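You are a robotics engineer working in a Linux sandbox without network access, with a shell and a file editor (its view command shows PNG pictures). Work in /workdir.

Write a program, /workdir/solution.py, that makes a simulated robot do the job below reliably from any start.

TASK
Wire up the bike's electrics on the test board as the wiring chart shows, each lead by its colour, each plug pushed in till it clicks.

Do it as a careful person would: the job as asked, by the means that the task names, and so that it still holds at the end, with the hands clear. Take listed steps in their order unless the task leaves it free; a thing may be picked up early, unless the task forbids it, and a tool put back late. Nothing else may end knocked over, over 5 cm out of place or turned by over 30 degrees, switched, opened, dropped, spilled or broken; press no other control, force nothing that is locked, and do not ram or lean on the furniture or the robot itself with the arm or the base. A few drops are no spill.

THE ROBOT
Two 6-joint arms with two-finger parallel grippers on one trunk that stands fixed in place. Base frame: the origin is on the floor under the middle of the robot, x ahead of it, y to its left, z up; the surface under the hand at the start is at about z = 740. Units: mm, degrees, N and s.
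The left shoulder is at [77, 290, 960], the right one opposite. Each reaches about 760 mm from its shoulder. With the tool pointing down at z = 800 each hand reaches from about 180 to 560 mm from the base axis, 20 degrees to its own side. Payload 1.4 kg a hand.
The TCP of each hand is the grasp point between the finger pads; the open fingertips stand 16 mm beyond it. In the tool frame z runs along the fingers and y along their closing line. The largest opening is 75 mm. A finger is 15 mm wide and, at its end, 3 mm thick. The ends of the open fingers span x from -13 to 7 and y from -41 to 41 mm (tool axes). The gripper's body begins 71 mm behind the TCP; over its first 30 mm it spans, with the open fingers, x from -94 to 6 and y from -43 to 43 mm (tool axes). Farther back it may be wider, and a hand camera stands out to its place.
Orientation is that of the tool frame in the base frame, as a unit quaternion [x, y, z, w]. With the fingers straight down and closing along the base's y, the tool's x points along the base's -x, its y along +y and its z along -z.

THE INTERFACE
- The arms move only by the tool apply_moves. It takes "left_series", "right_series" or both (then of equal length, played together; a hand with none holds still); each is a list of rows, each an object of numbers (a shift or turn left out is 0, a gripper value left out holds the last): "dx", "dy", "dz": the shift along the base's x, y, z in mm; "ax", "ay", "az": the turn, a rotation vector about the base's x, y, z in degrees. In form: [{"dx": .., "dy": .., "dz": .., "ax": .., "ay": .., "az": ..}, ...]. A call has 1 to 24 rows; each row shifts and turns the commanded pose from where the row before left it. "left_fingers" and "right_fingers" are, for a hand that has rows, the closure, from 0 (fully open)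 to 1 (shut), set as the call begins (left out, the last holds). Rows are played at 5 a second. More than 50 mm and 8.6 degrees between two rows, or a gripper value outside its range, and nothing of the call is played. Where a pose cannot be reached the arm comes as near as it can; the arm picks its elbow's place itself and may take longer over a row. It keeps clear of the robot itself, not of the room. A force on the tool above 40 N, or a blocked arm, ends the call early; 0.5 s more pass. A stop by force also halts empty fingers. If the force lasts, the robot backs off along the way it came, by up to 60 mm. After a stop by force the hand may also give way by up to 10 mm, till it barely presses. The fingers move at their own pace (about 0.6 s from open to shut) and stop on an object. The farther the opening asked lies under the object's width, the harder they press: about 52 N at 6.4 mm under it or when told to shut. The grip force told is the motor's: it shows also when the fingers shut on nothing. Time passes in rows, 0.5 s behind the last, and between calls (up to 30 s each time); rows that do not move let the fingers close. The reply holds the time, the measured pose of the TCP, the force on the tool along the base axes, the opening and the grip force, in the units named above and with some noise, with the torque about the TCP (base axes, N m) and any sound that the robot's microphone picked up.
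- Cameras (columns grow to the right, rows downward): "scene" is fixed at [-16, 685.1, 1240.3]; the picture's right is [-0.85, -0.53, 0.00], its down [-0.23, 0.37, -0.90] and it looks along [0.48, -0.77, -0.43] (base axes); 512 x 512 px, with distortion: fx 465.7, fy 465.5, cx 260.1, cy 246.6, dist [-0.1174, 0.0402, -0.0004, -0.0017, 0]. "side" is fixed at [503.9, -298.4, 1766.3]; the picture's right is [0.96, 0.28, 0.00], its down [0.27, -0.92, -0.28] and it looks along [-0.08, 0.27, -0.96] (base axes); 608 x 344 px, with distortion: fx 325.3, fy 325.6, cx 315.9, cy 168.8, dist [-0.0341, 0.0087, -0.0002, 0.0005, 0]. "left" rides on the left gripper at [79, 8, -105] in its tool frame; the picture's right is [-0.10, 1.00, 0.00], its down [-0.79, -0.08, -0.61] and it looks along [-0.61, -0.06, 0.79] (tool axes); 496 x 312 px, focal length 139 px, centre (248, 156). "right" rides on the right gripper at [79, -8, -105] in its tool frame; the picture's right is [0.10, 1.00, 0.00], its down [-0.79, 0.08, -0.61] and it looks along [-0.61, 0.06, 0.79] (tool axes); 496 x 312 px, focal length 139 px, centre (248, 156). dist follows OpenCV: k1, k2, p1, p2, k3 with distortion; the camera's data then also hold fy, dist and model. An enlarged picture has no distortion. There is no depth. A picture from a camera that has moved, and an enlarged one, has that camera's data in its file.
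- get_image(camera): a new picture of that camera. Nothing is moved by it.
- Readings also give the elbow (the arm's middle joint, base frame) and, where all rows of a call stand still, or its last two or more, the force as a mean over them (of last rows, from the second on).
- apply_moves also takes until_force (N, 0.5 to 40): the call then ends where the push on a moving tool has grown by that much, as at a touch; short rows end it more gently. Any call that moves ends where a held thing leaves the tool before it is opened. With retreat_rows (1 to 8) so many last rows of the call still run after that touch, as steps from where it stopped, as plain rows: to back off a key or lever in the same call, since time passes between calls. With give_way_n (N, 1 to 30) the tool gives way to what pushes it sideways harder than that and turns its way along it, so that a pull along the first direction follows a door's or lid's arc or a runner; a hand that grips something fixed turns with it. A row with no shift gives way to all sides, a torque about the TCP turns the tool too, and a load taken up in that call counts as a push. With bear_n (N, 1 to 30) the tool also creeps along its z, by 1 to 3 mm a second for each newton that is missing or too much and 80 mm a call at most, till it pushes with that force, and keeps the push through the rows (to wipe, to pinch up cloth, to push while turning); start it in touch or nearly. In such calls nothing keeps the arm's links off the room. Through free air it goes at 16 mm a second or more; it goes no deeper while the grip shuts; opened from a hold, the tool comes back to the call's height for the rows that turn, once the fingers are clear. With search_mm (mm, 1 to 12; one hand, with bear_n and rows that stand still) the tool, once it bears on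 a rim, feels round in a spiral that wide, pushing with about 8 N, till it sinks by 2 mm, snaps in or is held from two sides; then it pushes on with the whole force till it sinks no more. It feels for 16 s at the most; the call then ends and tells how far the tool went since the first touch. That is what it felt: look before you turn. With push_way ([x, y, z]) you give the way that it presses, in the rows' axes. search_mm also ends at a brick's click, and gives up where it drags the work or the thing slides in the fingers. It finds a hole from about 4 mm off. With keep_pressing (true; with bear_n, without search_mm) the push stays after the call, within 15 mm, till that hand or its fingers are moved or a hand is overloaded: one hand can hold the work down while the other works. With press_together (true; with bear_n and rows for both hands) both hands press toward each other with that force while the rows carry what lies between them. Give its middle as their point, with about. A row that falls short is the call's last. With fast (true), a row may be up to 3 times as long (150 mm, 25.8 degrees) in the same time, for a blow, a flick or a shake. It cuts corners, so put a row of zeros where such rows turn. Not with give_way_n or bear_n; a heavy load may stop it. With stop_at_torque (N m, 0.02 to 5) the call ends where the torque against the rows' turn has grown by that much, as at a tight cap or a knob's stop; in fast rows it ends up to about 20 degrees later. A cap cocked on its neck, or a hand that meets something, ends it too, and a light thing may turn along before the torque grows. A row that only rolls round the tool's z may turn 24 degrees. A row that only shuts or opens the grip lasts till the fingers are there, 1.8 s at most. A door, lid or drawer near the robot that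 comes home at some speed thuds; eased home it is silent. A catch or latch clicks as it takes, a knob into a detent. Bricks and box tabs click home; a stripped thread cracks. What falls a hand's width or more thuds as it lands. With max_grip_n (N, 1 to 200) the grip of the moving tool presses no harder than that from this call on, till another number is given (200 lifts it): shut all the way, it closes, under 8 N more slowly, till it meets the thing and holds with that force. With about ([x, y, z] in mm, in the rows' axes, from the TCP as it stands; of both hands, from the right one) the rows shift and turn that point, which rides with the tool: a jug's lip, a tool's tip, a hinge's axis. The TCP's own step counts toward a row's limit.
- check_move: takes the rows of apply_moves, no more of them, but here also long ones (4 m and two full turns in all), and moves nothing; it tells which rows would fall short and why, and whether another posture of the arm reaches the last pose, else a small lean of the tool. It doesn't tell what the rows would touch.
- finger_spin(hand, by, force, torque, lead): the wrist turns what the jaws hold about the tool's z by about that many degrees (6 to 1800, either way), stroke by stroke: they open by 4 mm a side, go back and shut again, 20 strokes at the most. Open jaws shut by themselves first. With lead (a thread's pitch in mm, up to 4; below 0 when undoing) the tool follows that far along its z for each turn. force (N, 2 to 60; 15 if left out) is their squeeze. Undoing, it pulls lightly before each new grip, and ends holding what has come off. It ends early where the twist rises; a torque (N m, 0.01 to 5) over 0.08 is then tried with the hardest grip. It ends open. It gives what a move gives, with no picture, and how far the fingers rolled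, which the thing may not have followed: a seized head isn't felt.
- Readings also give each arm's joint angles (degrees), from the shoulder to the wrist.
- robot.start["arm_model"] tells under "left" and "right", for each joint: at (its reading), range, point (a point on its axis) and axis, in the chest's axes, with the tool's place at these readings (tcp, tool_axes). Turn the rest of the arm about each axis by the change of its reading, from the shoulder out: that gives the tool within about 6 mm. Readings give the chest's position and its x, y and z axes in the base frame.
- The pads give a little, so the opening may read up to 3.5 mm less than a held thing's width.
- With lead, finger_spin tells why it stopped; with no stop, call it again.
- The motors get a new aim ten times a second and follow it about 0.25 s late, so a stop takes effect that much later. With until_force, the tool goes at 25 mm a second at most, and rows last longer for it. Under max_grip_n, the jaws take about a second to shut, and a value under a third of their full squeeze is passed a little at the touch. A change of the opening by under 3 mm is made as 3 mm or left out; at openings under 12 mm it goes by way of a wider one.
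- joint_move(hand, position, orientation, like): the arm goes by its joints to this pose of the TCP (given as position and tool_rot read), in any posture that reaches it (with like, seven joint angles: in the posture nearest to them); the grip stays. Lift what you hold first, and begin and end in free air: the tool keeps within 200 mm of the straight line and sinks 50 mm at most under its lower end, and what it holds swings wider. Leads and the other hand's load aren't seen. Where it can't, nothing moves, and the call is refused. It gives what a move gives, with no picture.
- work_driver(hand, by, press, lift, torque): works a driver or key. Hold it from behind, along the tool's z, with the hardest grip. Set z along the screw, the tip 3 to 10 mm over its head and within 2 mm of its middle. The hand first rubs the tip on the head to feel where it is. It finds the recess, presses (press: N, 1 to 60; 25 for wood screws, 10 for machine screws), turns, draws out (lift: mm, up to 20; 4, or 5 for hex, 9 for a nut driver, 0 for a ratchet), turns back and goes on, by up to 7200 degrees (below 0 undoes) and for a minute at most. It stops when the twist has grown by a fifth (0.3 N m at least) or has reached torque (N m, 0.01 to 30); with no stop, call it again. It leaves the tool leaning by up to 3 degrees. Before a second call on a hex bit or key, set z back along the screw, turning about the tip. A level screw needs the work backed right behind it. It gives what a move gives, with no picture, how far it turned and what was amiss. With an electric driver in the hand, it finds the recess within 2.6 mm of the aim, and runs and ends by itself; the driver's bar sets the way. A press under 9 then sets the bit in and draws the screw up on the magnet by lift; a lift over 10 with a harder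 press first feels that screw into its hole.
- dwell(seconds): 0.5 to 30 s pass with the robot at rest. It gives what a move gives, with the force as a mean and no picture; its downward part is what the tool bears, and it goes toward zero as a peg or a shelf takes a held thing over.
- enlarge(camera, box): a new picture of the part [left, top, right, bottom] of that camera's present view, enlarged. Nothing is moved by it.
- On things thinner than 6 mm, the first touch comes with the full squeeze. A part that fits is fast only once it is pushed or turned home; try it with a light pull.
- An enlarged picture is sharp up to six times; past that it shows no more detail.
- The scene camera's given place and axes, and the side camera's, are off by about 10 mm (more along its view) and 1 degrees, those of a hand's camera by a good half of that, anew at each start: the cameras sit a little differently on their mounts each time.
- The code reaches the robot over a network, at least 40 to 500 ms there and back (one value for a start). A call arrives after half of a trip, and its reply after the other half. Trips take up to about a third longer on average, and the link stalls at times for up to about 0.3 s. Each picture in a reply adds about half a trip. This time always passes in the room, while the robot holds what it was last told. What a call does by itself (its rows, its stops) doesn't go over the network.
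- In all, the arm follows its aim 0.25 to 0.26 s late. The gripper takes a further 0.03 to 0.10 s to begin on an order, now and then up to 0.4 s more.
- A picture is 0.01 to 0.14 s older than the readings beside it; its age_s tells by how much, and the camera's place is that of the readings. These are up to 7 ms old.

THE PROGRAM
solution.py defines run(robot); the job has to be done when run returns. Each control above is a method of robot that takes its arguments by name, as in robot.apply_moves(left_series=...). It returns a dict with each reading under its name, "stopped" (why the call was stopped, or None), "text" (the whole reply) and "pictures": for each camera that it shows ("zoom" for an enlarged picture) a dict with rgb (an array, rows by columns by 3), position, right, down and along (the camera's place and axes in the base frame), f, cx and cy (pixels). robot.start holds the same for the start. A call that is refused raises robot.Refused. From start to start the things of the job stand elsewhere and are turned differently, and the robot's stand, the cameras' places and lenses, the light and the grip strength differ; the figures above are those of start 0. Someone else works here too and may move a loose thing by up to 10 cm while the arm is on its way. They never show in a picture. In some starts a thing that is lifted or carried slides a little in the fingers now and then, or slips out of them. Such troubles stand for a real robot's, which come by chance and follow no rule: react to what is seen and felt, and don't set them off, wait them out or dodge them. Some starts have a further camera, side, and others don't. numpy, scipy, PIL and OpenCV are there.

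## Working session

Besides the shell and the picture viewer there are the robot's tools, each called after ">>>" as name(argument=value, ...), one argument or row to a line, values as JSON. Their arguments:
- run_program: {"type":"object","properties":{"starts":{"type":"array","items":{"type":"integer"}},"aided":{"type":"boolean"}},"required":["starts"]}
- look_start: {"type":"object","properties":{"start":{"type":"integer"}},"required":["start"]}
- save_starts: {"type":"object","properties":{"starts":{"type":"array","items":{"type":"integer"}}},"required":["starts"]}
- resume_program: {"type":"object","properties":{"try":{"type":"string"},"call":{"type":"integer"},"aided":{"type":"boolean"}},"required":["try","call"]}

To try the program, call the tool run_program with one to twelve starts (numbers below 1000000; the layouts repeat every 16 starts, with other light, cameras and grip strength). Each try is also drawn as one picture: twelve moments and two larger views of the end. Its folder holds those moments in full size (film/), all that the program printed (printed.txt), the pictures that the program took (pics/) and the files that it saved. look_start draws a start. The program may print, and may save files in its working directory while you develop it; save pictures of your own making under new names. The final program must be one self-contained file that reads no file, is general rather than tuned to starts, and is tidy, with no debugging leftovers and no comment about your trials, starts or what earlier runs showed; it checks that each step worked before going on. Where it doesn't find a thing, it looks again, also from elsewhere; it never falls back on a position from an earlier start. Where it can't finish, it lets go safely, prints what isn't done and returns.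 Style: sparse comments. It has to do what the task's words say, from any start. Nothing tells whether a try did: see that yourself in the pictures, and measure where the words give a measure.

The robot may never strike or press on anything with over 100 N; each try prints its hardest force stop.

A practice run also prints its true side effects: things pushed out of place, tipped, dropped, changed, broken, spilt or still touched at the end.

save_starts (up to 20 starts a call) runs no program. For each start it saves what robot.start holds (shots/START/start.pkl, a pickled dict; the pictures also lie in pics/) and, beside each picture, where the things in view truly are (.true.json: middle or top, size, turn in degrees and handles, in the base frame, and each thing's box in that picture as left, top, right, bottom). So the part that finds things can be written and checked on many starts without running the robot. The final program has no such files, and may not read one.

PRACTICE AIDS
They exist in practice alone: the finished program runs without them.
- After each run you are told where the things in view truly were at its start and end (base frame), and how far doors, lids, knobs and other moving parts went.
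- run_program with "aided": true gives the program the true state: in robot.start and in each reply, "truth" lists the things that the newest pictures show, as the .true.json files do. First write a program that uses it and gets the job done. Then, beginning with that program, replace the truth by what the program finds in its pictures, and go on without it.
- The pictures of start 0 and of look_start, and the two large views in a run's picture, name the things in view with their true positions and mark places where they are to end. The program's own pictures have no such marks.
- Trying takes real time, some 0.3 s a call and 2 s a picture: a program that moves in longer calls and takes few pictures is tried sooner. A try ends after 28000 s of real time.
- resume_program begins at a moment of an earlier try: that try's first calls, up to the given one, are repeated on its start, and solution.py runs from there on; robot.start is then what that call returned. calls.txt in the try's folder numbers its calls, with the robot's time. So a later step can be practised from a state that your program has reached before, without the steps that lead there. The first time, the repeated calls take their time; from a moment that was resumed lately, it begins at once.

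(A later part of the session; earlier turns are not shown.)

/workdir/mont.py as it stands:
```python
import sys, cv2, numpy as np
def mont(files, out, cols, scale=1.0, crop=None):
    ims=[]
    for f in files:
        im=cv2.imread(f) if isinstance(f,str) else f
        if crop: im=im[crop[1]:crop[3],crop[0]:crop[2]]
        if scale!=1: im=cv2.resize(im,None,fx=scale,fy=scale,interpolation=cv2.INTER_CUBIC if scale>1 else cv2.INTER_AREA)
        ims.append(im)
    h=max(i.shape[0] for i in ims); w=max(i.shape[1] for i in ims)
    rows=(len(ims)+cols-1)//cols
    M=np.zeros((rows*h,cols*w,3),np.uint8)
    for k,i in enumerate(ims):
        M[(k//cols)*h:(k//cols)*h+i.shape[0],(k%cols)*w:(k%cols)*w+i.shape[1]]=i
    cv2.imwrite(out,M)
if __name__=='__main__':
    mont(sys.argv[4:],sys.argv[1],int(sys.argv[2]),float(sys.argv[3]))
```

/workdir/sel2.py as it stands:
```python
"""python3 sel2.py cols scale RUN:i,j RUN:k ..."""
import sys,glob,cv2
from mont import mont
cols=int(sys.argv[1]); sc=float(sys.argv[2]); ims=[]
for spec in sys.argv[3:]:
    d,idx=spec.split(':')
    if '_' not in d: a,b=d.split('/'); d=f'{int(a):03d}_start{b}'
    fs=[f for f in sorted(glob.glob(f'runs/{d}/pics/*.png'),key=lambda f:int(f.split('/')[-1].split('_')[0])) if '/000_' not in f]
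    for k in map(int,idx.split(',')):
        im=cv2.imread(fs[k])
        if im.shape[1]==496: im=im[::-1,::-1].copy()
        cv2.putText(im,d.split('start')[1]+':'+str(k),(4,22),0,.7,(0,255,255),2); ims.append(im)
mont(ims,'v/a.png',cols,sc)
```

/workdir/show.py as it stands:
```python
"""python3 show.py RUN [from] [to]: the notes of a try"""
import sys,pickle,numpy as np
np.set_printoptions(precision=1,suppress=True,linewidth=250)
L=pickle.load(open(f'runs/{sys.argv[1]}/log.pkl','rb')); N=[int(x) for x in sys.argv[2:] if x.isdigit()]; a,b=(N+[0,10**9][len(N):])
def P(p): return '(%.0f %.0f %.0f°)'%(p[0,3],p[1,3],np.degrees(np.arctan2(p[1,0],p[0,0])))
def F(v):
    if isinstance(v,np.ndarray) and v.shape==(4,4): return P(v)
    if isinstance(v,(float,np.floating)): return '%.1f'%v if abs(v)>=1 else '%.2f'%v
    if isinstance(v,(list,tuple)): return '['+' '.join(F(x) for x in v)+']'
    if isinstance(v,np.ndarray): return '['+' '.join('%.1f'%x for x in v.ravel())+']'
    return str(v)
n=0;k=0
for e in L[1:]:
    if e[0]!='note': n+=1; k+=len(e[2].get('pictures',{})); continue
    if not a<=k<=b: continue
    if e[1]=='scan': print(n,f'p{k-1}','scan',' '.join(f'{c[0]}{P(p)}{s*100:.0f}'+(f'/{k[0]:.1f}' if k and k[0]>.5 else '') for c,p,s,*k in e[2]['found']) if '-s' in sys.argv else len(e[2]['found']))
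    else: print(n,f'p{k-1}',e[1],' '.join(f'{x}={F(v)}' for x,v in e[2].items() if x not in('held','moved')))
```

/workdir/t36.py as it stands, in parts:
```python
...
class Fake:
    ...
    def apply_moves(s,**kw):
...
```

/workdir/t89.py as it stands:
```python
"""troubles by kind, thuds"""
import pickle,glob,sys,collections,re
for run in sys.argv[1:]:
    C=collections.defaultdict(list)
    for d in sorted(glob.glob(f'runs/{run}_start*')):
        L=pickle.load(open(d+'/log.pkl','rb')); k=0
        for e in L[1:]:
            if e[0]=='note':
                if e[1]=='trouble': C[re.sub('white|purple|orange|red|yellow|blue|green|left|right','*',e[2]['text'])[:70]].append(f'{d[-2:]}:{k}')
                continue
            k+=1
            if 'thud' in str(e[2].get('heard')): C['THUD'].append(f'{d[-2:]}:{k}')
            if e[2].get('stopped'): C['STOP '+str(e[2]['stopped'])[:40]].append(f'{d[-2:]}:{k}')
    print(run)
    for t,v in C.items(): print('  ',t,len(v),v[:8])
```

>>> run_program(
  starts=[72,73,74,75,76,77,78,79,80,81,82,83],
)

```text
start 72: the program ran to its end; ended at 1024 s after 672 calls; force stops 1, the hardest at 40 N; side effects: none; picture: runs/051_start72/film.png
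truly, at the start (base frame, mm): white lead middle [310.0, 159.0, 742.0]; white plug middle [422.0, 151.0, 746.0], turned -107.0 degrees; white plug middle [409.0, 105.0, 746.0], turned -107.0 degrees; purple lead middle [296.0, -180.0, 744.0]; purple plug middle [403.0, -220.0, 746.0], turned -124.0 degrees; purple plug middle [374.0, -259.0, 746.0], turned -121.0 degrees; orange lead middle [283.0, 389.0, 742.0]; orange plug middle [395.0, 400.0, 746.0], turned -96.0 degrees; orange plug middle [390.0, 352.0, 746.0], turned -97.0 degrees; red lead middle [270.0, -152.0, 743.0]; red plug middle [361.0, -90.0, 746.0], turned -71.0 degrees; red plug middle [386.0, -137.0, 746.0], turned -75.0 degrees; yellow lead middle [299.0, 241.0, 742.0]; yellow plug middle [404.0, 282.0, 746.0], turned -81.0 degrees; yellow plug middle [412.0, 235.0, 746.0], turned -81.0 degrees; blue lead middle [305.0, -333.0, 742.0]
truly, at the end (base frame, mm): white lead middle [389.0, 256.0, 758.0]; white plug middle [479.0, 378.0, 778.0], turned -90.0 degrees; white plug middle [479.0, 134.0, 778.0], turned -90.0 degrees; purple lead middle [376.0, 254.0, 768.0]; purple plug middle [479.0, 220.0, 778.0], turned -33.0 degrees; purple plug middle [479.0, 288.0, 779.0], turned 90.0 degrees; orange lead middle [375.0, 104.0, 758.0]; orange plug middle [479.0, 177.0, 778.0], turned -90.0 degrees; orange plug middle [479.0, 30.0, 777.0], turned -91.0 degrees; red lead middle [394.0, 3.0, 759.0]; red plug middle [479.0, 73.0, 778.0], turned 90.0 degrees; red plug middle [479.0, -78.0, 778.0], turned -90.0 degrees; yellow lead middle [375.0, -109.0, 757.0]; yellow plug middle [479.0, -35.0, 778.0], turned -90.0 degrees; yellow plug middle [479.0, -183.0, 777.0], turned -90.0 degrees; blue lead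 middle [374.0, -216.0, 758.0]
All leads are plugged in.

start 73: the program ran to its end; ended at 730 s after 486 calls; force stops 0; side effects: none; picture: runs/051_start73/film.png
truly, at the start (base frame, mm): white lead middle [342.0, 54.0, 742.0]; white plug middle [450.0, 80.0, 746.0], turned -88.0 degrees; white plug middle [454.0, 40.0, 746.0], turned -91.0 degrees; purple lead middle [377.0, -309.0, 742.0]; purple plug middle [489.0, -304.0, 746.0], turned -100.0 degrees; purple plug middle [481.0, -352.0, 746.0], turned -100.0 degrees; orange lead middle [363.0, 309.0, 742.0]; orange plug middle [476.0, 317.0, 746.0], turned -98.0 degrees; orange plug middle [469.0, 270.0, 746.0], turned -98.0 degrees; red lead middle [388.0, -187.0, 742.0]; red plug middle [500.0, -174.0, 746.0], turned -96.0 degrees; red plug middle [495.0, -222.0, 746.0], turned -96.0 degrees; yellow lead middle [345.0, 123.0, 742.0]; yellow plug middle [450.0, 174.0, 746.0], turned -73.0 degrees; yellow plug middle [454.0, 129.0, 746.0], turned -76.0 degrees; blue lead middle [333.0, -421.0, 742.0]
truly, at the end (base frame, mm): white lead middle [439.0, 156.0, 758.0]; white plug middle [529.0, 278.0, 778.0], turned -90.0 degrees; white plug middle [529.0, 34.0, 778.0], turned -91.0 degrees; purple lead middle [421.0, 156.0, 759.0]; purple plug middle [529.0, 188.0, 778.0], turned -90.0 degrees; purple plug middle [529.0, 120.0, 778.0], turned -90.0 degrees; orange lead middle [425.0, 5.0, 758.0]; orange plug middle [529.0, 77.0, 777.0], turned -90.0 degrees; orange plug middle [529.0, -69.0, 778.0], turned -91.0 degrees; red lead middle [425.0, -101.0, 757.0]; red plug middle [529.0, -27.0, 778.0], turned -90.0 degrees; red plug middle [529.0, -178.0, 778.0], turned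 -90.0 degrees; yellow lead middle [425.0, -210.0, 758.0]; yellow plug middle [529.0, -135.0, 778.0], turned -90.0 degrees; yellow plug middle [529.0, -283.0, 778.0], turned -90.0 degrees; blue lead middle [424.0, -315.0, 758.0]
All leads are plugged in.

start 74: the program ran to its end; ended at 1306 s after 652 calls; force stops 2, the hardest at 40 N; side effects: none; picture: runs/051_start74/film.png
truly, at the start (base frame, mm): white lead middle [340.0, 152.0, 742.0]; white plug middle [451.0, 173.0, 746.0], turned -91.0 degrees; white plug middle [450.0, 125.0, 746.0], turned -91.0 degrees; purple lead middle [245.0, -276.0, 742.0]; purple plug middle [345.0, -222.0, 746.0], turned -74.0 degrees; purple plug middle [358.0, -268.0, 746.0], turned -74.0 degrees; orange lead middle [297.0, 385.0, 742.0]; orange plug middle [409.0, 388.0, 746.0], turned -101.0 degrees; orange plug middle [401.0, 341.0, 746.0], turned -101.0 degrees; red lead middle [280.0, -112.0, 742.0]; red plug middle [389.0, -80.0, 746.0], turned -86.0 degrees; red plug middle [392.0, -128.0, 746.0], turned -86.0 degrees; yellow lead middle [324.0, 301.0, 742.0]; yellow plug middle [434.0, 274.0, 746.0], turned -116.0 degrees; yellow plug middle [413.0, 231.0, 746.0], turned -116.0 degrees; blue lead middle [309.0, -352.0, 742.0]
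truly, at the end (base frame, mm): white lead middle [394.0, 255.0, 772.0]; white plug middle [479.0, 378.0, 778.0], turned 90.0 degrees; white plug middle [479.0, 134.0, 778.0], turned -25.0 degrees; purple lead middle [371.0, 253.0, 758.0]; purple plug middle [479.0, 288.0, 778.0], turned -90.0 degrees; purple plug middle [479.0, 220.0, 778.0], turned -90.0 degrees; orange lead middle [375.0, 101.0, 759.0]; orange plug middle [479.0, 177.0, 778.0], turned -90.0 degrees; orange plug middle [479.0, 30.0, 778.0], turned -90.0 degrees; red lead middle [375.0, -2.0, 758.0]; red plug middle [479.0, 73.0, 778.0], turned -90.0 degrees; red plug middle [479.0, -78.0, 778.0], turned -90.0 degrees; yellow lead middle [379.0, -119.0, 760.0]; yellow plug middle [479.0, -183.0, 777.0], turned 17.0 degrees; yellow plug middle [479.0, -35.0, 779.0], turned 163.0 degrees; blue lead middle [374.0, -215.0, 758.0]
All leads are plugged in.

start 75: the program ran to its end; ended at 854 s after 542 calls; force stops 0; side effects: none; picture: runs/051_start75/film.png
truly, at the start (base frame, mm): white lead middle [385.0, 16.0, 742.0]; white plug middle [498.0, 23.0, 746.0], turned -98.0 degrees; white plug middle [491.0, -24.0, 746.0], turned -99.0 degrees; purple lead middle [263.0, -410.0, 742.0]; purple plug middle [339.0, -324.0, 746.0], turned -53.0 degrees; purple plug middle [364.0, -363.0, 746.0], turned -54.0 degrees; orange lead middle [385.0, 295.0, 742.0]; orange plug middle [500.0, 282.0, 746.0], turned -115.0 degrees; orange plug middle [479.0, 238.0, 746.0], turned -115.0 degrees; red lead middle [383.0, -229.0, 742.0]; red plug middle [494.0, -205.0, 746.0], turned -90.0 degrees; red plug middle [494.0, -253.0, 746.0], turned -90.0 degrees; yellow lead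 middle [393.0, 124.0, 742.0]; yellow plug middle [503.0, 148.0, 746.0], turned -90.0 degrees; yellow plug middle [504.0, 100.0, 746.0], turned -90.0 degrees; blue lead middle [338.0, -464.0, 744.0]
truly, at the end (base frame, mm): white lead middle [439.0, 104.0, 758.0]; white plug middle [529.0, 228.0, 778.0], turned -90.0 degrees; white plug middle [529.0, -16.0, 778.0], turned -89.0 degrees; purple lead middle [421.0, 103.0, 758.0]; purple plug middle [529.0, 138.0, 778.0], turned -90.0 degrees; purple plug middle [529.0, 70.0, 778.0], turned -90.0 degrees; orange lead middle [425.0, -52.0, 758.0]; orange plug middle [529.0, 27.0, 778.0], turned -90.0 degrees; orange plug middle [529.0, -120.0, 777.0], turned -89.0 degrees; red lead middle [425.0, -154.0, 757.0]; red plug middle [529.0, -77.0, 778.0], turned -89.0 degrees; red plug middle [529.0, -228.0, 778.0], turned -90.0 degrees; yellow lead middle [425.0, -261.0, 757.0]; yellow plug middle [529.0, -185.0, 777.0], turned -90.0 degrees; yellow plug middle [529.0, -333.0, 777.0], turned -90.0 degrees; blue lead middle [439.0, -367.0, 759.0]
All leads are plugged in.

start 76: the program ran to its end; ended at 974 s after 508 calls; force stops 1, the hardest at 120 N; side effects: none; picture: runs/051_start76/film.png
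truly, at the start (base frame, mm): white lead middle [363.0, 73.0, 743.0]; white plug middle [468.0, 45.0, 746.0], turned -121.0 degrees; white plug middle [452.0, -2.0, 746.0], turned -117.0 degrees; purple lead middle [290.0, -343.0, 742.0]; purple plug middle [386.0, -283.0, 746.0], turned -70.0 degrees; purple plug middle [402.0, -329.0, 746.0], turned -70.0 degrees; orange lead middle [323.0, 235.0, 742.0]; orange plug middle [421.0, 292.0, 746.0], turned -72.0 degrees; orange plug middle [436.0, 246.0, 746.0], turned -72.0 degrees; red lead middle [357.0, -206.0, 742.0]; red plug middle [470.0, -213.0, 746.0], turned -106.0 degrees; red plug middle [457.0, -259.0, 746.0], turned -106.0 degrees; yellow lead middle [328.0, 93.0, 744.0]; yellow plug middle [432.0, 136.0, 747.0], turned -82.0 degrees; yellow plug middle [441.0, 86.0, 747.0], turned -81.0 degrees; blue lead middle [382.0, -436.0, 742.0]
truly, at the end (base frame, mm): white lead middle [440.0, 157.0, 761.0]; white plug middle [529.0, 35.0, 778.0], turned 66.0 degrees; white plug middle [529.0, 278.0, 778.0], turned 90.0 degrees; purple lead middle [421.0, 157.0, 758.0]; purple plug middle [529.0, 188.0, 778.0], turned -90.0 degrees; purple plug middle [529.0, 120.0, 777.0], turned -91.0 degrees; orange lead middle [425.0, 6.0, 759.0]; orange plug middle [529.0, 77.0, 778.0], turned -91.0 degrees; orange plug middle [529.0, -69.0, 778.0], turned -91.0 degrees; red lead middle [425.0, -103.0, 757.0]; red plug middle [529.0, -27.0, 778.0], turned -90.0 degrees; red plug middle [529.0, -178.0, 778.0], turned -90.0 degrees; yellow lead middle [425.0, -210.0, 758.0]; yellow plug middle [529.0, -135.0, 778.0], turned -90.0 degrees; yellow plug middle [529.0, -283.0, 778.0], turned -90.0 degrees; blue lead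 middle [424.0, -317.0, 759.0]
All leads are plugged in.

start 77: the program ran to its end; ended at 1405 s after 859 calls; force stops 1, the hardest at 40 N; side effects: none; picture: runs/051_start77/film.png
truly, at the start (base frame, mm): white lead middle [341.0, 23.0, 742.0]; white plug middle [451.0, 33.0, 746.0], turned -97.0 degrees; white plug middle [452.0, -9.0, 746.0], turned -94.0 degrees; purple lead middle [280.0, -234.0, 742.0]; purple plug middle [388.0, -267.0, 746.0], turned -119.0 degrees; purple plug middle [365.0, -309.0, 746.0], turned -119.0 degrees; orange lead middle [350.0, 254.0, 742.0]; orange plug middle [453.0, 298.0, 746.0], turned -79.0 degrees; orange plug middle [463.0, 251.0, 746.0], turned -79.0 degrees; red lead middle [279.0, -124.0, 743.0]; red plug middle [394.0, -104.0, 746.0], turned -93.0 degrees; red plug middle [384.0, -149.0, 746.0], turned -85.0 degrees; yellow lead middle [347.0, 75.0, 744.0]; yellow plug middle [451.0, 120.0, 746.0], turned -74.0 degrees; yellow plug middle [457.0, 80.0, 746.0], turned -75.0 degrees; blue lead middle [303.0, -470.0, 742.0]
truly, at the end (base frame, mm): white lead middle [438.0, 155.0, 762.0]; white plug middle [529.0, 278.0, 778.0], turned -89.0 degrees; white plug middle [529.0, 34.0, 778.0], turned -91.0 degrees; purple lead middle [421.0, 151.0, 757.0]; purple plug middle [529.0, 188.0, 777.0], turned -90.0 degrees; purple plug middle [529.0, 120.0, 777.0], turned -90.0 degrees; orange lead middle [425.0, 5.0, 758.0]; orange plug middle [529.0, 77.0, 778.0], turned -90.0 degrees; orange plug middle [529.0, -70.0, 778.0], turned -90.0 degrees; red lead middle [428.0, -95.0, 759.0]; red plug middle [529.0, -27.0, 778.0], turned -90.0 degrees; red plug middle [529.0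, -178.0, 779.0], turned -91.0 degrees; yellow lead middle [426.0, -208.0, 756.0]; yellow plug middle [529.0, -135.0, 778.0], turned -90.0 degrees; yellow plug middle [529.0, -283.0, 778.0], turned -90.0 degrees; blue lead middle [424.0, -314.0, 758.0]
All leads are plugged in.

start 78: the program ran to its end; ended at 732 s after 501 calls; force stops 0; side effects: none; picture: runs/051_start78/film.png
truly, at the start (base frame, mm): white lead middle [320.0, 93.0, 743.0]; white plug middle [429.0, 66.0, 746.0], turned -109.0 degrees; white plug middle [410.0, 24.0, 746.0], turned -116.0 degrees; purple lead middle [327.0, -388.0, 744.0]; purple plug middle [426.0, -330.0, 746.0], turned -71.0 degrees; purple plug middle [438.0, -377.0, 746.0], turned -75.0 degrees; orange lead middle [363.0, 201.0, 742.0]; orange plug middle [462.0, 257.0, 746.0], turned -73.0 degrees; orange plug middle [476.0, 211.0, 746.0], turned -73.0 degrees; red lead middle [293.0, -147.0, 742.0]; red plug middle [406.0, -160.0, 746.0], turned -109.0 degrees; red plug middle [390.0, -205.0, 746.0], turned -109.0 degrees; yellow lead middle [360.0, 130.0, 743.0]; yellow plug middle [471.0, 152.0, 746.0], turned -91.0 degrees; yellow plug middle [469.0, 102.0, 746.0], turned -92.0 degrees; blue lead middle [307.0, -455.0, 743.0]
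truly, at the end (base frame, mm): white lead middle [439.0, 156.0, 759.0]; white plug middle [529.0, 278.0, 779.0], turned -89.0 degrees; white plug middle [529.0, 34.0, 778.0], turned -90.0 degrees; purple lead middle [421.0, 151.0, 757.0]; purple plug middle [529.0, 188.0, 777.0], turned -90.0 degrees; purple plug middle [529.0, 120.0, 778.0], turned -90.0 degrees; orange lead middle [425.0, 1.0, 758.0]; orange plug middle [529.0, 77.0, 777.0], turned -90.0 degrees; orange plug middle [529.0, -70.0, 777.0], turned -90.0 degrees; red lead middle [425.0, -101.0, 757.0]; red plug middle [529.0, -27.0, 779.0], turned -90.0 degrees; red plug middle [529.0, -178.0, 777.0], turned -90.0 degrees; yellow lead middle [425.0, -210.0, 758.0]; yellow plug middle [529.0, -135.0, 777.0], turned -90.0 degrees; yellow plug middle [529.0, -283.0, 778.0], turned -90.0 degrees; blue lead middle [425.0, -317.0, 762.0]
All leads are plugged in.

start 79: the program ran to its end; ended at 801 s after 465 calls; force stops 0; side effects: none; picture: runs/051_start79/film.png
truly, at the start (base frame, mm): white lead middle [322.0, 73.0, 742.0]; white plug middle [431.0, 100.0, 746.0], turned -88.0 degrees; white plug middle [433.0, 52.0, 746.0], turned -88.0 degrees; purple lead middle [300.0, -290.0, 742.0]; purple plug middle [412.0, -272.0, 746.0], turned -93.0 degrees; purple plug middle [409.0, -320.0, 746.0], turned -93.0 degrees; orange lead middle [327.0, 376.0, 742.0]; orange plug middle [437.0, 351.0, 746.0], turned -115.0 degrees; orange plug middle [417.0, 307.0, 746.0], turned -115.0 degrees; red lead middle [270.0, -112.0, 742.0]; red plug middle [382.0, -126.0, 746.0], turned -110.0 degrees; red plug middle [366.0, -171.0, 746.0], turned -110.0 degrees; yellow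 lead middle [309.0, 161.0, 742.0]; yellow plug middle [408.0, 216.0, 746.0], turned -73.0 degrees; yellow plug middle [422.0, 170.0, 746.0], turned -73.0 degrees; blue lead middle [282.0, -377.0, 742.0]
truly, at the end (base frame, mm): white lead middle [388.0, 207.0, 764.0]; white plug middle [479.0, 328.0, 778.0], turned -90.0 degrees; white plug middle [479.0, 84.0, 778.0], turned -91.0 degrees; purple lead middle [371.0, 206.0, 757.0]; purple plug middle [479.0, 238.0, 778.0], turned -90.0 degrees; purple plug middle [479.0, 170.0, 778.0], turned -90.0 degrees; orange lead middle [375.0, 53.0, 759.0]; orange plug middle [479.0, 127.0, 778.0], turned -90.0 degrees; orange plug middle [479.0, -20.0, 778.0], turned -90.0 degrees; red lead middle [375.0, -51.0, 757.0]; red plug middle [479.0, 23.0, 778.0], turned -90.0 degrees; red plug middle [479.0, -128.0, 778.0], turned -90.0 degrees; yellow lead middle [375.0, -157.0, 757.0]; yellow plug middle [479.0, -85.0, 778.0], turned -91.0 degrees; yellow plug middle [479.0, -233.0, 777.0], turned -91.0 degrees; blue lead middle [374.0, -265.0, 758.0]
All leads are plugged in.

start 80: the program ran to its end; ended at 850 s after 583 calls; force stops 3, the hardest at 40 N; side effects: none; picture: runs/051_start80/film.png
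truly, at the start (base frame, mm): white lead middle [337.0, 112.0, 742.0]; white plug middle [452.0, 122.0, 746.0], turned -103.0 degrees; white plug middle [441.0, 75.0, 746.0], turned -103.0 degrees; purple lead middle [289.0, -199.0, 742.0]; purple plug middle [393.0, -244.0, 746.0], turned -128.0 degrees; purple plug middle [363.0, -283.0, 746.0], turned -120.0 degrees; orange lead middle [279.0, 268.0, 743.0]; orange plug middle [389.0, 295.0, 746.0], turned -87.0 degrees; orange plug middle [384.0, 278.0, 746.0], turned -71.0 degrees; red lead middle [257.0, -178.0, 744.0]; red plug middle [359.0, -145.0, 746.0], turned -92.0 degrees; red plug middle [374.0, -199.0, 747.0], turned -90.0 degrees; yellow lead middle [266.0, 199.0, 742.0]; yellow plug middle [378.0, 189.0, 746.0], turned -104.0 degrees; yellow plug middle [364.0, 143.0, 746.0], turned -109.0 degrees; blue lead middle [333.0, -325.0, 742.0]
truly, at the end (base frame, mm): white lead middle [388.0, 202.0, 764.0]; white plug middle [479.0, 328.0, 778.0], turned -91.0 degrees; white plug middle [479.0, 84.0, 778.0], turned -90.0 degrees; purple lead middle [372.0, 206.0, 757.0]; purple plug middle [479.0, 237.0, 778.0], turned -90.0 degrees; purple plug middle [479.0, 170.0, 778.0], turned -90.0 degrees; orange lead middle [375.0, 54.0, 758.0]; orange plug middle [479.0, 127.0, 778.0], turned -91.0 degrees; orange plug middle [479.0, -20.0, 778.0], turned -91.0 degrees; red lead middle [375.0, -54.0, 757.0]; red plug middle [479.0, 22.0, 778.0], turned -88.0 degrees; red plug middle [479.0, -128.0, 778.0], turned -90.0 degrees; yellow lead middle [375.0, -161.0, 759.0]; yellow plug middle [479.0, -85.0, 778.0], turned -90.0 degrees; yellow plug middle [479.0, -234.0, 778.0], turned -90.0 degrees;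 blue lead middle [376.0, -275.0, 757.0]
All leads are plugged in.

start 81: the program ran to its end; ended at 707 s after 480 calls; force stops 0; side effects: none; picture: runs/051_start81/film.png
truly, at the start (base frame, mm): white lead middle [330.0, 78.0, 742.0]; white plug middle [443.0, 66.0, 746.0], turned -108.0 degrees; white plug middle [428.0, 20.0, 746.0], turned -108.0 degrees; purple lead middle [253.0, -332.0, 741.0]; purple plug middle [360.0, -289.0, 746.0], turned -78.0 degrees; purple plug middle [362.0, -333.0, 747.0], turned -75.0 degrees; orange lead middle [347.0, 297.0, 742.0]; orange plug middle [460.0, 296.0, 746.0], turned -103.0 degrees; orange plug middle [449.0, 249.0, 746.0], turned -103.0 degrees; red lead middle [285.0, -168.0, 743.0]; red plug middle [381.0, -159.0, 747.0], turned -111.0 degrees; red plug middle [406.0, -205.0, 746.0], turned -95.0 degrees; yellow lead middle [336.0, 180.0, 742.0]; yellow plug middle [447.0, 201.0, 746.0], turned -91.0 degrees; yellow plug middle [446.0, 153.0, 746.0], turned -91.0 degrees; blue lead middle [337.0, -384.0, 743.0]
truly, at the end (base frame, mm): white lead middle [439.0, 156.0, 758.0]; white plug middle [529.0, 278.0, 778.0], turned -90.0 degrees; white plug middle [529.0, 34.0, 778.0], turned -91.0 degrees; purple lead middle [421.0, 158.0, 758.0]; purple plug middle [529.0, 188.0, 778.0], turned -91.0 degrees; purple plug middle [529.0, 120.0, 778.0], turned -91.0 degrees; orange lead middle [425.0, 4.0, 759.0]; orange plug middle [529.0, 77.0, 778.0], turned -90.0 degrees; orange plug middle [529.0, -70.0, 778.0], turned -90.0 degrees; red lead middle [426.0, -103.0, 760.0]; red plug middle [529.0, -178.0, 778.0], turned 90.0 degrees; red plug middle [529.0, -27.0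, 777.0], turned 90.0 degrees; yellow lead middle [425.0, -210.0, 758.0]; yellow plug middle [529.0, -135.0, 777.0], turned -90.0 degrees; yellow plug middle [529.0, -283.0, 777.0], turned -90.0 degrees; blue lead middle [424.0, -316.0, 759.0]
All leads are plugged in.

start 82: the program ran to its end; ended at 690 s after 455 calls; force stops 0; side effects: none; picture: runs/051_start82/film.png
truly, at the start (base frame, mm): white lead middle [311.0, 81.0, 742.0]; white plug middle [419.0, 112.0, 746.0], turned -86.0 degrees; white plug middle [423.0, 65.0, 746.0], turned -86.0 degrees; purple lead middle [275.0, -198.0, 742.0]; purple plug middle [387.0, -187.0, 746.0], turned -97.0 degrees; purple plug middle [382.0, -235.0, 746.0], turned -97.0 degrees; orange lead middle [321.0, 379.0, 742.0]; orange plug middle [430.0, 407.0, 746.0], turned -88.0 degrees; orange plug middle [432.0, 359.0, 746.0], turned -88.0 degrees; red lead middle [335.0, -38.0, 743.0]; red plug middle [448.0, -53.0, 746.0], turned -104.0 degrees; red plug middle [431.0, -97.0, 746.0], turned -110.0 degrees; yellow lead middle [336.0, 229.0, 742.0]; yellow plug middle [438.0, 279.0, 746.0], turned -76.0 degrees; yellow plug middle [449.0, 232.0, 746.0], turned -76.0 degrees; blue lead middle [304.0, -281.0, 742.0]
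truly, at the end (base frame, mm): white lead middle [388.0, 257.0, 763.0]; white plug middle [479.0, 378.0, 778.0], turned -90.0 degrees; white plug middle [479.0, 134.0, 778.0], turned -91.0 degrees; purple lead middle [371.0, 255.0, 757.0]; purple plug middle [479.0, 288.0, 778.0], turned -90.0 degrees; purple plug middle [479.0, 220.0, 778.0], turned -90.0 degrees; orange lead middle [375.0, 102.0, 757.0]; orange plug middle [479.0, 177.0, 778.0], turned -90.0 degrees; orange plug middle [479.0, 30.0, 778.0], turned -90.0 degrees; red lead middle [374.0, -5.0, 758.0]; red plug middle [479.0, 73.0, 778.0], turned -90.0 degrees; red plug middle [479.0, -78.0, 777.0], turned -90.0 degrees; yellow lead middle [375.0, -108.0, 757.0]; yellow plug middle [479.0, -35.0, 778.0], turned -90.0 degrees; yellow plug middle [479.0, -183.0, 778.0], turned -90.0 degrees; blue lead middle [374.0, -214.0, 758.0]
All leads are plugged in.

start 83: the program ran to its end; ended at 845 s after 518 calls; force stops 0; side effects: none; picture: runs/051_start83/film.png
truly, at the start (base frame, mm): white lead middle [333.0, 119.0, 742.0]; white plug middle [447.0, 116.0, 746.0], turned -104.0 degrees; white plug middle [435.0, 70.0, 746.0], turned -104.0 degrees; purple lead middle [289.0, -325.0, 743.0]; purple plug middle [368.0, -244.0, 746.0], turned -57.0 degrees; purple plug middle [395.0, -284.0, 747.0], turned -57.0 degrees; orange lead middle [372.0, 310.0, 742.0]; orange plug middle [483.0, 342.0, 746.0], turned -86.0 degrees; orange plug middle [481.0, 293.0, 746.0], turned -84.0 degrees; red lead middle [327.0, -129.0, 742.0]; red plug middle [440.0, -131.0, 746.0], turned -103.0 degrees; red plug middle [430.0, -178.0, 746.0], turned -103.0 degrees; yellow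 lead middle [320.0, 233.0, 742.0]; yellow plug middle [425.0, 220.0, 746.0], turned -110.0 degrees; yellow plug middle [423.0, 178.0, 746.0], turned -115.0 degrees; blue lead middle [370.0, -375.0, 742.0]
truly, at the end (base frame, mm): white lead middle [438.0, 204.0, 764.0]; white plug middle [529.0, 328.0, 778.0], turned -89.0 degrees; white plug middle [529.0, 84.0, 778.0], turned -89.0 degrees; purple lead middle [421.0, 201.0, 758.0]; purple plug middle [529.0, 237.0, 778.0], turned -90.0 degrees; purple plug middle [529.0, 170.0, 778.0], turned -90.0 degrees; orange lead middle [425.0, 54.0, 758.0]; orange plug middle [529.0, 127.0, 778.0], turned -90.0 degrees; orange plug middle [529.0, -20.0, 778.0], turned -90.0 degrees; red lead middle [425.0, -53.0, 757.0]; red plug middle [529.0, 23.0, 778.0], turned -90.0 degrees; red plug middle [529.0, -128.0, 778.0], turned -90.0 degrees; yellow lead middle [425.0, -160.0, 758.0]; yellow plug middle [529.0, -85.0, 778.0], turned -90.0 degrees; yellow plug middle [529.0, -234.0, 778.0], turned -90.0 degrees; blue lead middle [424.0, -265.0, 760.0]
All leads are plugged in.
```

```bash
cd /workdir && cp -r src src_051 && python3 t89.py 051; cat > t90.py <<'E'
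"""all force stops with context"""
import pickle,glob,sys,re,numpy as np
for run in sys.argv[1:]:
    for d in sorted(glob.glob(f'runs/{run}_start*')):
        try: L=pickle.load(open(d+'/log.pkl','rb'))
        except Exception: continue
        k=0; last=None
        for e in L[1:]:
            if e[0]=='note': last=e[1]; continue
            k+=1
            s=e[2].get('stopped')
            if s:
                h='left' if 'left_series' in e[1] else 'right'
                f=re.findall(r'(\d+) N',s)
                print(d[5:],k,'after',last,len(e[1][h+'_series']),s[11:30],f,e[2][h+'_position'])
E
python3 t90.py 036 037 038 046 051
```

```text
051
   the * plug did not go in 2 ['72:85', '74:168']
   the fingers did not get down beside the * plug 7 ['72:242', '72:282', '75:229', '75:322', '75:332', '77:180', '83:196']
   something lies on or beside the * plug 9 ['72:252', '72:262', '75:207', '75:215', '75:311', '76:212', '77:502', '78:406']
   the fingers did not close on the plug alone 7 ['72:344', '72:361', '72:417', '77:439', '77:454', '77:744', '77:761']
   STOP stopped in row 7 (left hand): the force  3 ['72:373', '74:342', '80:141']
   STOP stopped in row 2 (right hand): the force 1 ['74:169']
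   STOP stopped in row 22 (right hand): the arm  1 ['74:212']
   stopped in row 22 (* hand): the arm was blocked; the commanded pose is 1 ['74:212']
   the * plug lies otherwise than expected 4 ['74:226', '77:324', '77:332', '80:45']
   another cord lies between the fingers and the * plug 2 ['74:538', '74:550']
   THUD 1 ['76:227']
   STOP stopped in row 14 (left hand): the force 1 ['76:227']
   stopped in row 14 (* hand): the force on the tool passed its limit at  1 ['76:227']
   STOP stopped in row 7 (right hand): the force 1 ['77:115']
   no * plug there 3 ['77:508', '77:677', '77:683']
   STOP stopped in row 2 (left hand): the force  1 ['80:124']
   stopped in row 2 (* hand): the force on the tool passed its limit at 4 1 ['80:124']
   STOP stopped in row 6 (left hand): the force  1 ['80:125']
036_start26 177 after close 8 row 7 (right hand): ['40'] [343.4, -272.0, 757.8]
036_start31 277 after close 8 row 7 (right hand): ['40'] [393.7, -322.0, 762.2]
036_start32 61 after touch 8 row 7 (right hand): ['40'] [348.3, -271.8, 763.5]
036_start32 392 after touch 4 row 1 (left hand):  ['40'] [366.1, 272.3, 757.6]
036_start34 194 after touch 4 row 1 (right hand): ['40'] [377.6, -212.3, 758.9]
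036_start34 348 after touch 4 row 1 (left hand):  ['40'] [380.1, 181.1, 749.2]
037_start42 262 after close 8 row 7 (right hand): ['40'] [378.9, -213.2, 756.8]
037_start48 225 after push 24 row 5 (right hand): ['49'] [462.9, -417.4, 804.7]
037_start49 328 after touch 4 row 1 (right hand): ['40'] [346.4, -334.8, 752.4]
038_start50 195 after close 8 row 7 (left hand):  ['40'] [343.5, 275.3, 748.3]
038_start50 584 after close 8 row 7 (left hand):  ['40'] [371.3, 296.9, 748.2]
038_start51 108 after touch 4 row 1 (left hand):  ['40'] [410.5, 225.0, 748.6]
038_start54 146 after touch 4 row 1 (right hand): ['40'] [479.2, -409.3, 750.1]
046_start60 79 after close 8 row 8 (right hand): ['40'] [397.9, -362.8, 759.4]
046_start67 179 after touch 4 row 1 (right hand): ['40'] [380.7, -293.9, 758.0]
051_start72 373 after shut 12 row 7 (left hand):  ['40'] [393.3, 290.9, 757.4]
051_start74 169 after trouble 2 row 2 (right hand): ['40'] [454.9, -181.2, 792.3]
051_start74 212 after shut 22 row 22 (right hand) [] [408.9, -123.6, 1146.4]
051_start74 342 after close 8 row 7 (left hand):  ['40'] [374.0, 295.8, 755.1]
051_start76 227 after shut 24 row 14 (left hand): ['120'] [464.1, -9.8, 915.1]
051_start77 115 after close 8 row 7 (right hand): ['40'] [349.5, -303.7, 753.9]
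051_start80 124 after try 2 row 2 (left hand):  ['40'] [461.4, 166.3, 791.3]
051_start80 125 after trouble 6 row 6 (left hand):  ['40'] [459.8, 166.0, 790.5]
051_start80 141 after shut 12 row 7 (left hand):  ['40'] [400.5, 237.8, 763.0]
```

```bash
cd /workdir && python3 show.py 051_start76 -s | awk '$1>=208 && $1<=240' | cut -c1-170; cat > t91.py <<'E'
"""calls in detail: RUN_start a b"""
import pickle,sys,numpy as np
L=pickle.load(open(f'runs/{sys.argv[1]}/log.pkl','rb')); k=0
for e in L[1:]:
    if e[0]=='note': continue
    k+=1
    if int(sys.argv[2])<=k<=int(sys.argv[3]) and e[0]=='apply_moves':
        r=e[2]; a=e[1]
        for h in ('left','right'):
            if h+'_series' in a:
                S=np.array([[row.get(x,0) for x in ('dx','dy','dz','ax','ay','az')] for row in a[h+'_series']])
                print(k,h,len(S),S.sum(0).round(0).tolist(),r[h+'_position'],r[h+'_force'],r[h+'_grip_width'],r.get('heard'),r['stopped'],r['t'])
                if r['stopped']: print('    ',r[h+'_joint angles'],r[h+'_wrist_torque'],S[:,:3].cumsum(0).round(0).tolist()[:16])
E
python3 t91.py 051_start76 224 231
```

```text
210 p49 scan o(427 241 17°)95 o(413 287 19°)92 w(440 2 80°)82 w(439 -27 46°)69
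210 p49 spot cost=2.9 spot=(444 178 -0°)
210 p49 plan colour=white hand=left socket=0 spot=(444 178 -0°) side=-1
210 p49 take colour=white hand=left plug=(443 -25 45°) socket=0
212 p50 close colour=white plug=(446 -23 47°) share=0.64 crowding=1.4
212 p50 trouble colour=white text=something lies on or beside the white plug
216 p51 scan o(430 244 16°)97 b(512 -364 21°)93 w(445 7 81°)88 w(444 -24 45°)82 p(372 -251 38°)53/1.4 b(463 -373 176°)31/7.0
218 p52 scan o(428 241 17°)96 o(413 288 18°)91 w(441 2 80°)79 w(440 -27 47°)68
218 p52 spot cost=2.9 spot=(444 178 -0°)
218 p52 plan colour=white hand=left socket=0 spot=(444 178 -0°) side=-1
218 p52 take colour=white hand=left plug=(444 -24 45°) socket=0
220 p53 close colour=white plug=(446 -24 48°) share=0.70 crowding=1.3
224 p54 touch colour=white toe=2.5 pitch=0.79 rise=0.12 share=0.78 off=[-0.4 -2.1 -2.1] plug=(449 -26 47°)
225 p54 shut opening=12.2
227 p54 trouble colour=white text=stopped in row 14 (left hand): the force on the tool passed its limit at 120 N (the readings are from after the stop); the commanded pos
227 p54 spot cost=21.1 spot=(443 50 -0°)
227 p54 put colour=white spot=(443 50 -0°)
236 p55 scan w(425 5 -7°)99 w(441 45 -6°)99 o(414 289 16°)96 o(428 243 19°)87
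236 p55 spot cost=2.9 spot=(444 178 -0°)
236 p55 plan colour=white hand=left socket=0 spot=(444 178 -0°) side=-1
236 p55 take colour=white hand=left plug=(441 45 -6°) socket=0
238 p56 close colour=white plug=(443 43 -6°) share=0.93 crowding=0.00
225 left 4 [0.0, 0.0, 0.0, 0.0, 0.0, 0.0] [439.1, -35.8, 761.4] [1.6, -2.3, 2.6] 12.2 None None 427.2
226 left 3 [-9.0, -6.0, 37.0, -0.0, 0.0, 0.0] [432.2, -38.5, 783.6] [-0.7, 0.8, -1.2] 12.2 None None 428.7
227 left 24 [21.0, 65.0, 451.0, -19.0, -46.0, -81.0] [464.1, -9.8, 915.1] [-3.2, 4.1, 0.2] 11.8 thud stopped in row 14 (left hand): the force on the tool passed its limit at 120 N (the readings are from after the stop); the commanded pose is now the measured one 432.4
     [44.6, 25.2, 0.0, 101.6, 5.1, 115.3, 11.7] [-0.12, -0.02, -0.03] [[0.0, 0.0, 1.0], [0.0, 0.0, 4.0], [1.0, 1.0, 9.0], [2.0, 1.0, 16.0], [2.0, 2.0, 25.0], [3.0, 3.0, 36.0], [5.0, 4.0, 48.0], [6.0, 5.0, 61.0], [7.0, 5.0, 73.0], [8.0, 6.0, 86.0], [10.0, 7.0, 98.0], [11.0, 8.0, 110.0], [12.0, 9.0, 123.0], [13.0, 12.0, 146.0], [14.0, 20.0, 191.0], [16.0, 27.0, 235.0]]
228 left 7 [-56.0, 62.0, -122.0, -1.0, 17.0, 16.0] [410.3, 54.7, 792.7] [0.1, -1.4, 3.1] 11.8 None None 434.8
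229 left 4 [25.0, -0.0, -21.0, 0.0, -0.0, 0.0] [432.0, 56.4, 770.5] [-2.7, 0.5, 0.5] 11.8 None None 436.6
230 left 5 [1.0, -4.0, -11.0, -0.0, -1.0, -1.0] [436.8, 51.2, 761.3] [-1.6, 1.3, 0.0] 11.8 None None 438.6
231 left 4 [0.0, 0.0, 0.0, 0.0, 0.0, 0.0] [436.8, 51.2, 761.3] [0.4, 0.0, 0.7] 25.2 None None 440.5
```

```bash
cd /workdir && cp solution.py solution_logger.py && cat > solution.py <<'E'
def run(robot):
    print(robot.start['text'])
    r = robot.get_image(camera='scene')
    try:
        robot.get_image(camera='side')
    except Exception as e:
        print('no side', e)
    robot.get_image(camera='left')
    robot.get_image(camera='right')
    robot.enlarge(camera='scene', box=[130, 100, 390, 360])
E
python3 sel2.py 3 1.0 51/76:52,53,54; cp v/a.png v/b.png
```

```text
(no output)
```

>>> resume_program(
  try="051_start76",
  call=227,
)

```text
start 76: the program ran to its end; ended at 436 s after 5 calls; force stops 1, the hardest at 120 N; side effects: loom white lead b is still touched; picture: runs/052_start76/film.png
truly, at the start (base frame, mm): white lead middle [363.0, 73.0, 743.0]; white plug middle [468.0, 45.0, 746.0], turned -121.0 degrees; white plug middle [452.0, -2.0, 746.0], turned -117.0 degrees; purple lead middle [290.0, -343.0, 742.0]; purple plug middle [386.0, -283.0, 746.0], turned -70.0 degrees; purple plug middle [402.0, -329.0, 746.0], turned -70.0 degrees; orange lead middle [323.0, 235.0, 742.0]; orange plug middle [421.0, 292.0, 746.0], turned -72.0 degrees; orange plug middle [436.0, 246.0, 746.0], turned -72.0 degrees; red lead middle [357.0, -206.0, 742.0]; red plug middle [470.0, -213.0, 746.0], turned -106.0 degrees; red plug middle [457.0, -259.0, 746.0], turned -106.0 degrees; yellow lead middle [328.0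, 93.0, 744.0]; yellow plug middle [432.0, 136.0, 747.0], turned -82.0 degrees; yellow plug middle [441.0, 86.0, 747.0], turned -81.0 degrees; blue lead middle [382.0, -436.0, 742.0]
truly, at the end (base frame, mm): white lead middle [387.0, 26.0, 812.0]; white plug middle [466.0, 0.0, 746.0], turned -14.0 degrees; white plug middle [481.0, -12.0, 906.0], turned -5.0 degrees; purple lead middle [294.0, -328.0, 742.0]; purple plug middle [385.0, -241.0, 746.0], turned -53.0 degrees; purple plug middle [402.0, -329.0, 746.0], turned -70.0 degrees; orange lead middle [323.0, 235.0, 742.0]; orange plug middle [421.0, 292.0, 746.0], turned -72.0 degrees; orange plug middle [436.0, 246.0, 746.0], turned -72.0 degrees; red lead middle [425.0, -103.0, 757.0]; red plug middle [529.0, -27.0, 778.0], turned -90.0 degrees; red plug middle [529.0, -178.0, 778.0], turned -90.0 degrees; yellow lead middle [425.0, -216.0, 762.0]; yellow plug middle [529.0, -135.0, 778.0], turned -90.0 degrees; yellow plug middle [529.0, -283.0, 778.0], turned -90.0 degrees; blue lead middle [403.0, -404.0, 745.0]
t: 432.4
left_position: [464.1, -9.9, 915.0]
left_tool_rot: [0.167, 0.88, -0.011, 0.444]
left_force: [-2.9, 3.4, 0.4]
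left_wrist_torque: [-0.14, -0.03, -0.03]
left_grip_width: 11.8
left_gripper_force: 50.2
left_joint angles: [44.6, 25.2, 0.0, 101.6, 5.1, 115.3, 11.7]
left_elbow: [154.0, 207.1, 1199.1]
right_position: [303.0, -397.7, 1001.5]
right_tool_rot: [0.001, 0.994, -0.009, 0.105]
right_force: [-0.1, 0.6, 1.0]
right_wrist_torque: [0.02, 0.03, 0.0]
right_grip_width: 75.1
right_gripper_force: 0.1
right_joint angles: [-20.7, -3.8, 0.0, 102.5, 69.7, 86.7, -20.2]
right_elbow: [62.0, -301.1, 1223.0]
left joints allow a turn about the tool's z of: [130.0, -100.0]
chest position: [-0.0, -0.1, 960.0]
chest axes: [[1.0, 0.0, 0.0], [0.0, 1.0, 0.0], [0.0, 0.0, 1.0]]
heard: thud
stops so far: 1, the hardest at 120 N
stopped in row 14 (left hand): the force on the tool passed its limit at 120 N (the readings are from after the stop); the commanded pose is now the measured one
```

```bash
cd /workdir && cp solution_logger.py solution.py; cat > last.py <<'E'
"""last N pictures of a try"""
import cv2,glob,sys,numpy as np
from mont import mont
fs=sorted(glob.glob(f'runs/{sys.argv[1]}/pics/*.png'),key=lambda f:int(f.split('/')[-1].split('_')[0]))
fs=[f for f in fs if '/000_' not in f][-int(sys.argv[2]):]
out=[]
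for f in fs:
    im=cv2.imread(f); c=np.zeros((512,512,3),np.uint8); c[:min(512,im.shape[0]),:min(512,im.shape[1])]=im[:512,:512]; out.append(c)
mont(out,'v/a.png',int(sys.argv[3]),float(sys.argv[4]))
E
python3 last.py 052_start76 5 3 1.0
```

```text
(no output)
```

View /workdir/v/a.png

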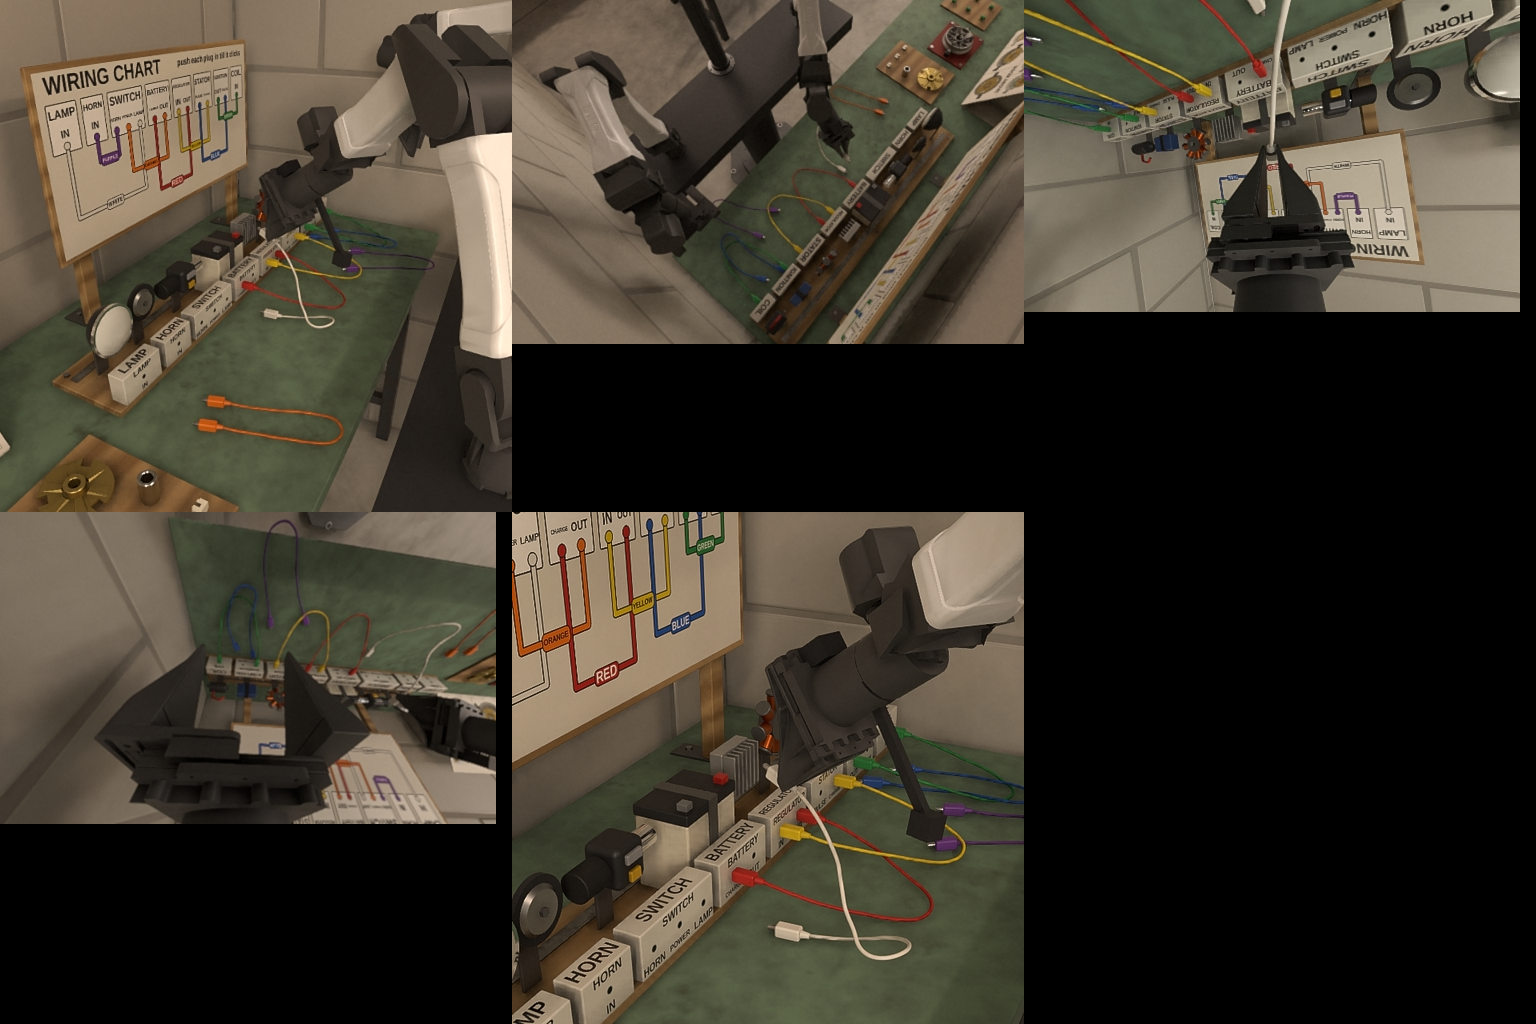

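```bash
cd /workdir && python3 - <<'E'
import pickle
L=[e for e in pickle.load(open('runs/051_start76/log.pkl','rb'))[1:] if e[0]!='note']
rows=[{k:round(v,3) for k,v in r.items()} for r in L[226][1]['left_series']]
open('solution.py','w').write(f'''ROWS={rows!r}
def run(robot):
    robot.enlarge(camera='left', box=[168, 70, 328, 170])
    for a,b in ((0,6),(6,11),(11,14)):
        r=robot.apply_moves(left_series=ROWS[a:b])
        print(b,r['left_position'],r['left_force'],r['left_grip_width'],r.get('heard'),r['stopped'])
        robot.enlarge(camera='left', box=[128, 30, 368, 180])
        robot.enlarge(camera='scene', box=[210, 190, 370, 350])
''')
E
```

```text
(no output)
```

>>> resume_program(
  try="051_start76",
  call=226,
)

```text
start 76: the program ran to its end; ended at 440 s after 10 calls; force stops 0; side effects: loom white lead b is still touched; loom white lead is still touched; picture: runs/053_start76/film.png
truly, at the start (base frame, mm): white lead middle [363.0, 73.0, 743.0]; white plug middle [468.0, 45.0, 746.0], turned -121.0 degrees; white plug middle [452.0, -2.0, 746.0], turned -117.0 degrees; purple lead middle [290.0, -343.0, 742.0]; purple plug middle [386.0, -283.0, 746.0], turned -70.0 degrees; purple plug middle [402.0, -329.0, 746.0], turned -70.0 degrees; orange lead middle [323.0, 235.0, 742.0]; orange plug middle [421.0, 292.0, 746.0], turned -72.0 degrees; orange plug middle [436.0, 246.0, 746.0], turned -72.0 degrees; red lead middle [357.0, -206.0, 742.0]; red plug middle [470.0, -213.0, 746.0], turned -106.0 degrees; red plug middle [457.0, -259.0, 746.0], turned -106.0 degrees; yellow lead middle [328.0, 93.0, 744.0]; yellow plug middle [432.0, 136.0, 747.0], turned -82.0 degrees; yellow plug middle [441.0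, 86.0, 747.0], turned -81.0 degrees; blue lead middle [382.0, -436.0, 742.0]
truly, at the end (base frame, mm): white lead middle [376.0, 0.0, 892.0]; white plug middle [482.0, -29.0, 923.0], turned 102.0 degrees; white plug middle [455.0, -39.0, 923.0], turned -36.0 degrees; purple lead middle [294.0, -328.0, 742.0]; purple plug middle [385.0, -241.0, 746.0], turned -53.0 degrees; purple plug middle [402.0, -329.0, 746.0], turned -70.0 degrees; orange lead middle [323.0, 235.0, 742.0]; orange plug middle [421.0, 292.0, 746.0], turned -72.0 degrees; orange plug middle [436.0, 246.0, 746.0], turned -72.0 degrees; red lead middle [425.0, -103.0, 757.0]; red plug middle [529.0, -27.0, 778.0], turned -90.0 degrees; red plug middle [529.0, -178.0, 778.0], turned -90.0 degrees; yellow lead middle [425.0, -216.0, 762.0]; yellow plug middle [529.0, -135.0, 778.0], turned -90.0 degrees; yellow plug middle [529.0, -283.0, 778.0], turned -90.0 degrees; blue lead middle [403.0, -404.0, 745.0]
6 [435.6, -33.0, 822.8] [4.1, -5.2, -0.2] 12.2 None None
11 [439.8, -34.0, 883.4] [-2.7, 2.5, -0.3] 11.8 None None
14 [444.6, -29.4, 932.3] [-3.9, 1.5, -1.2] 11.8 None None
```

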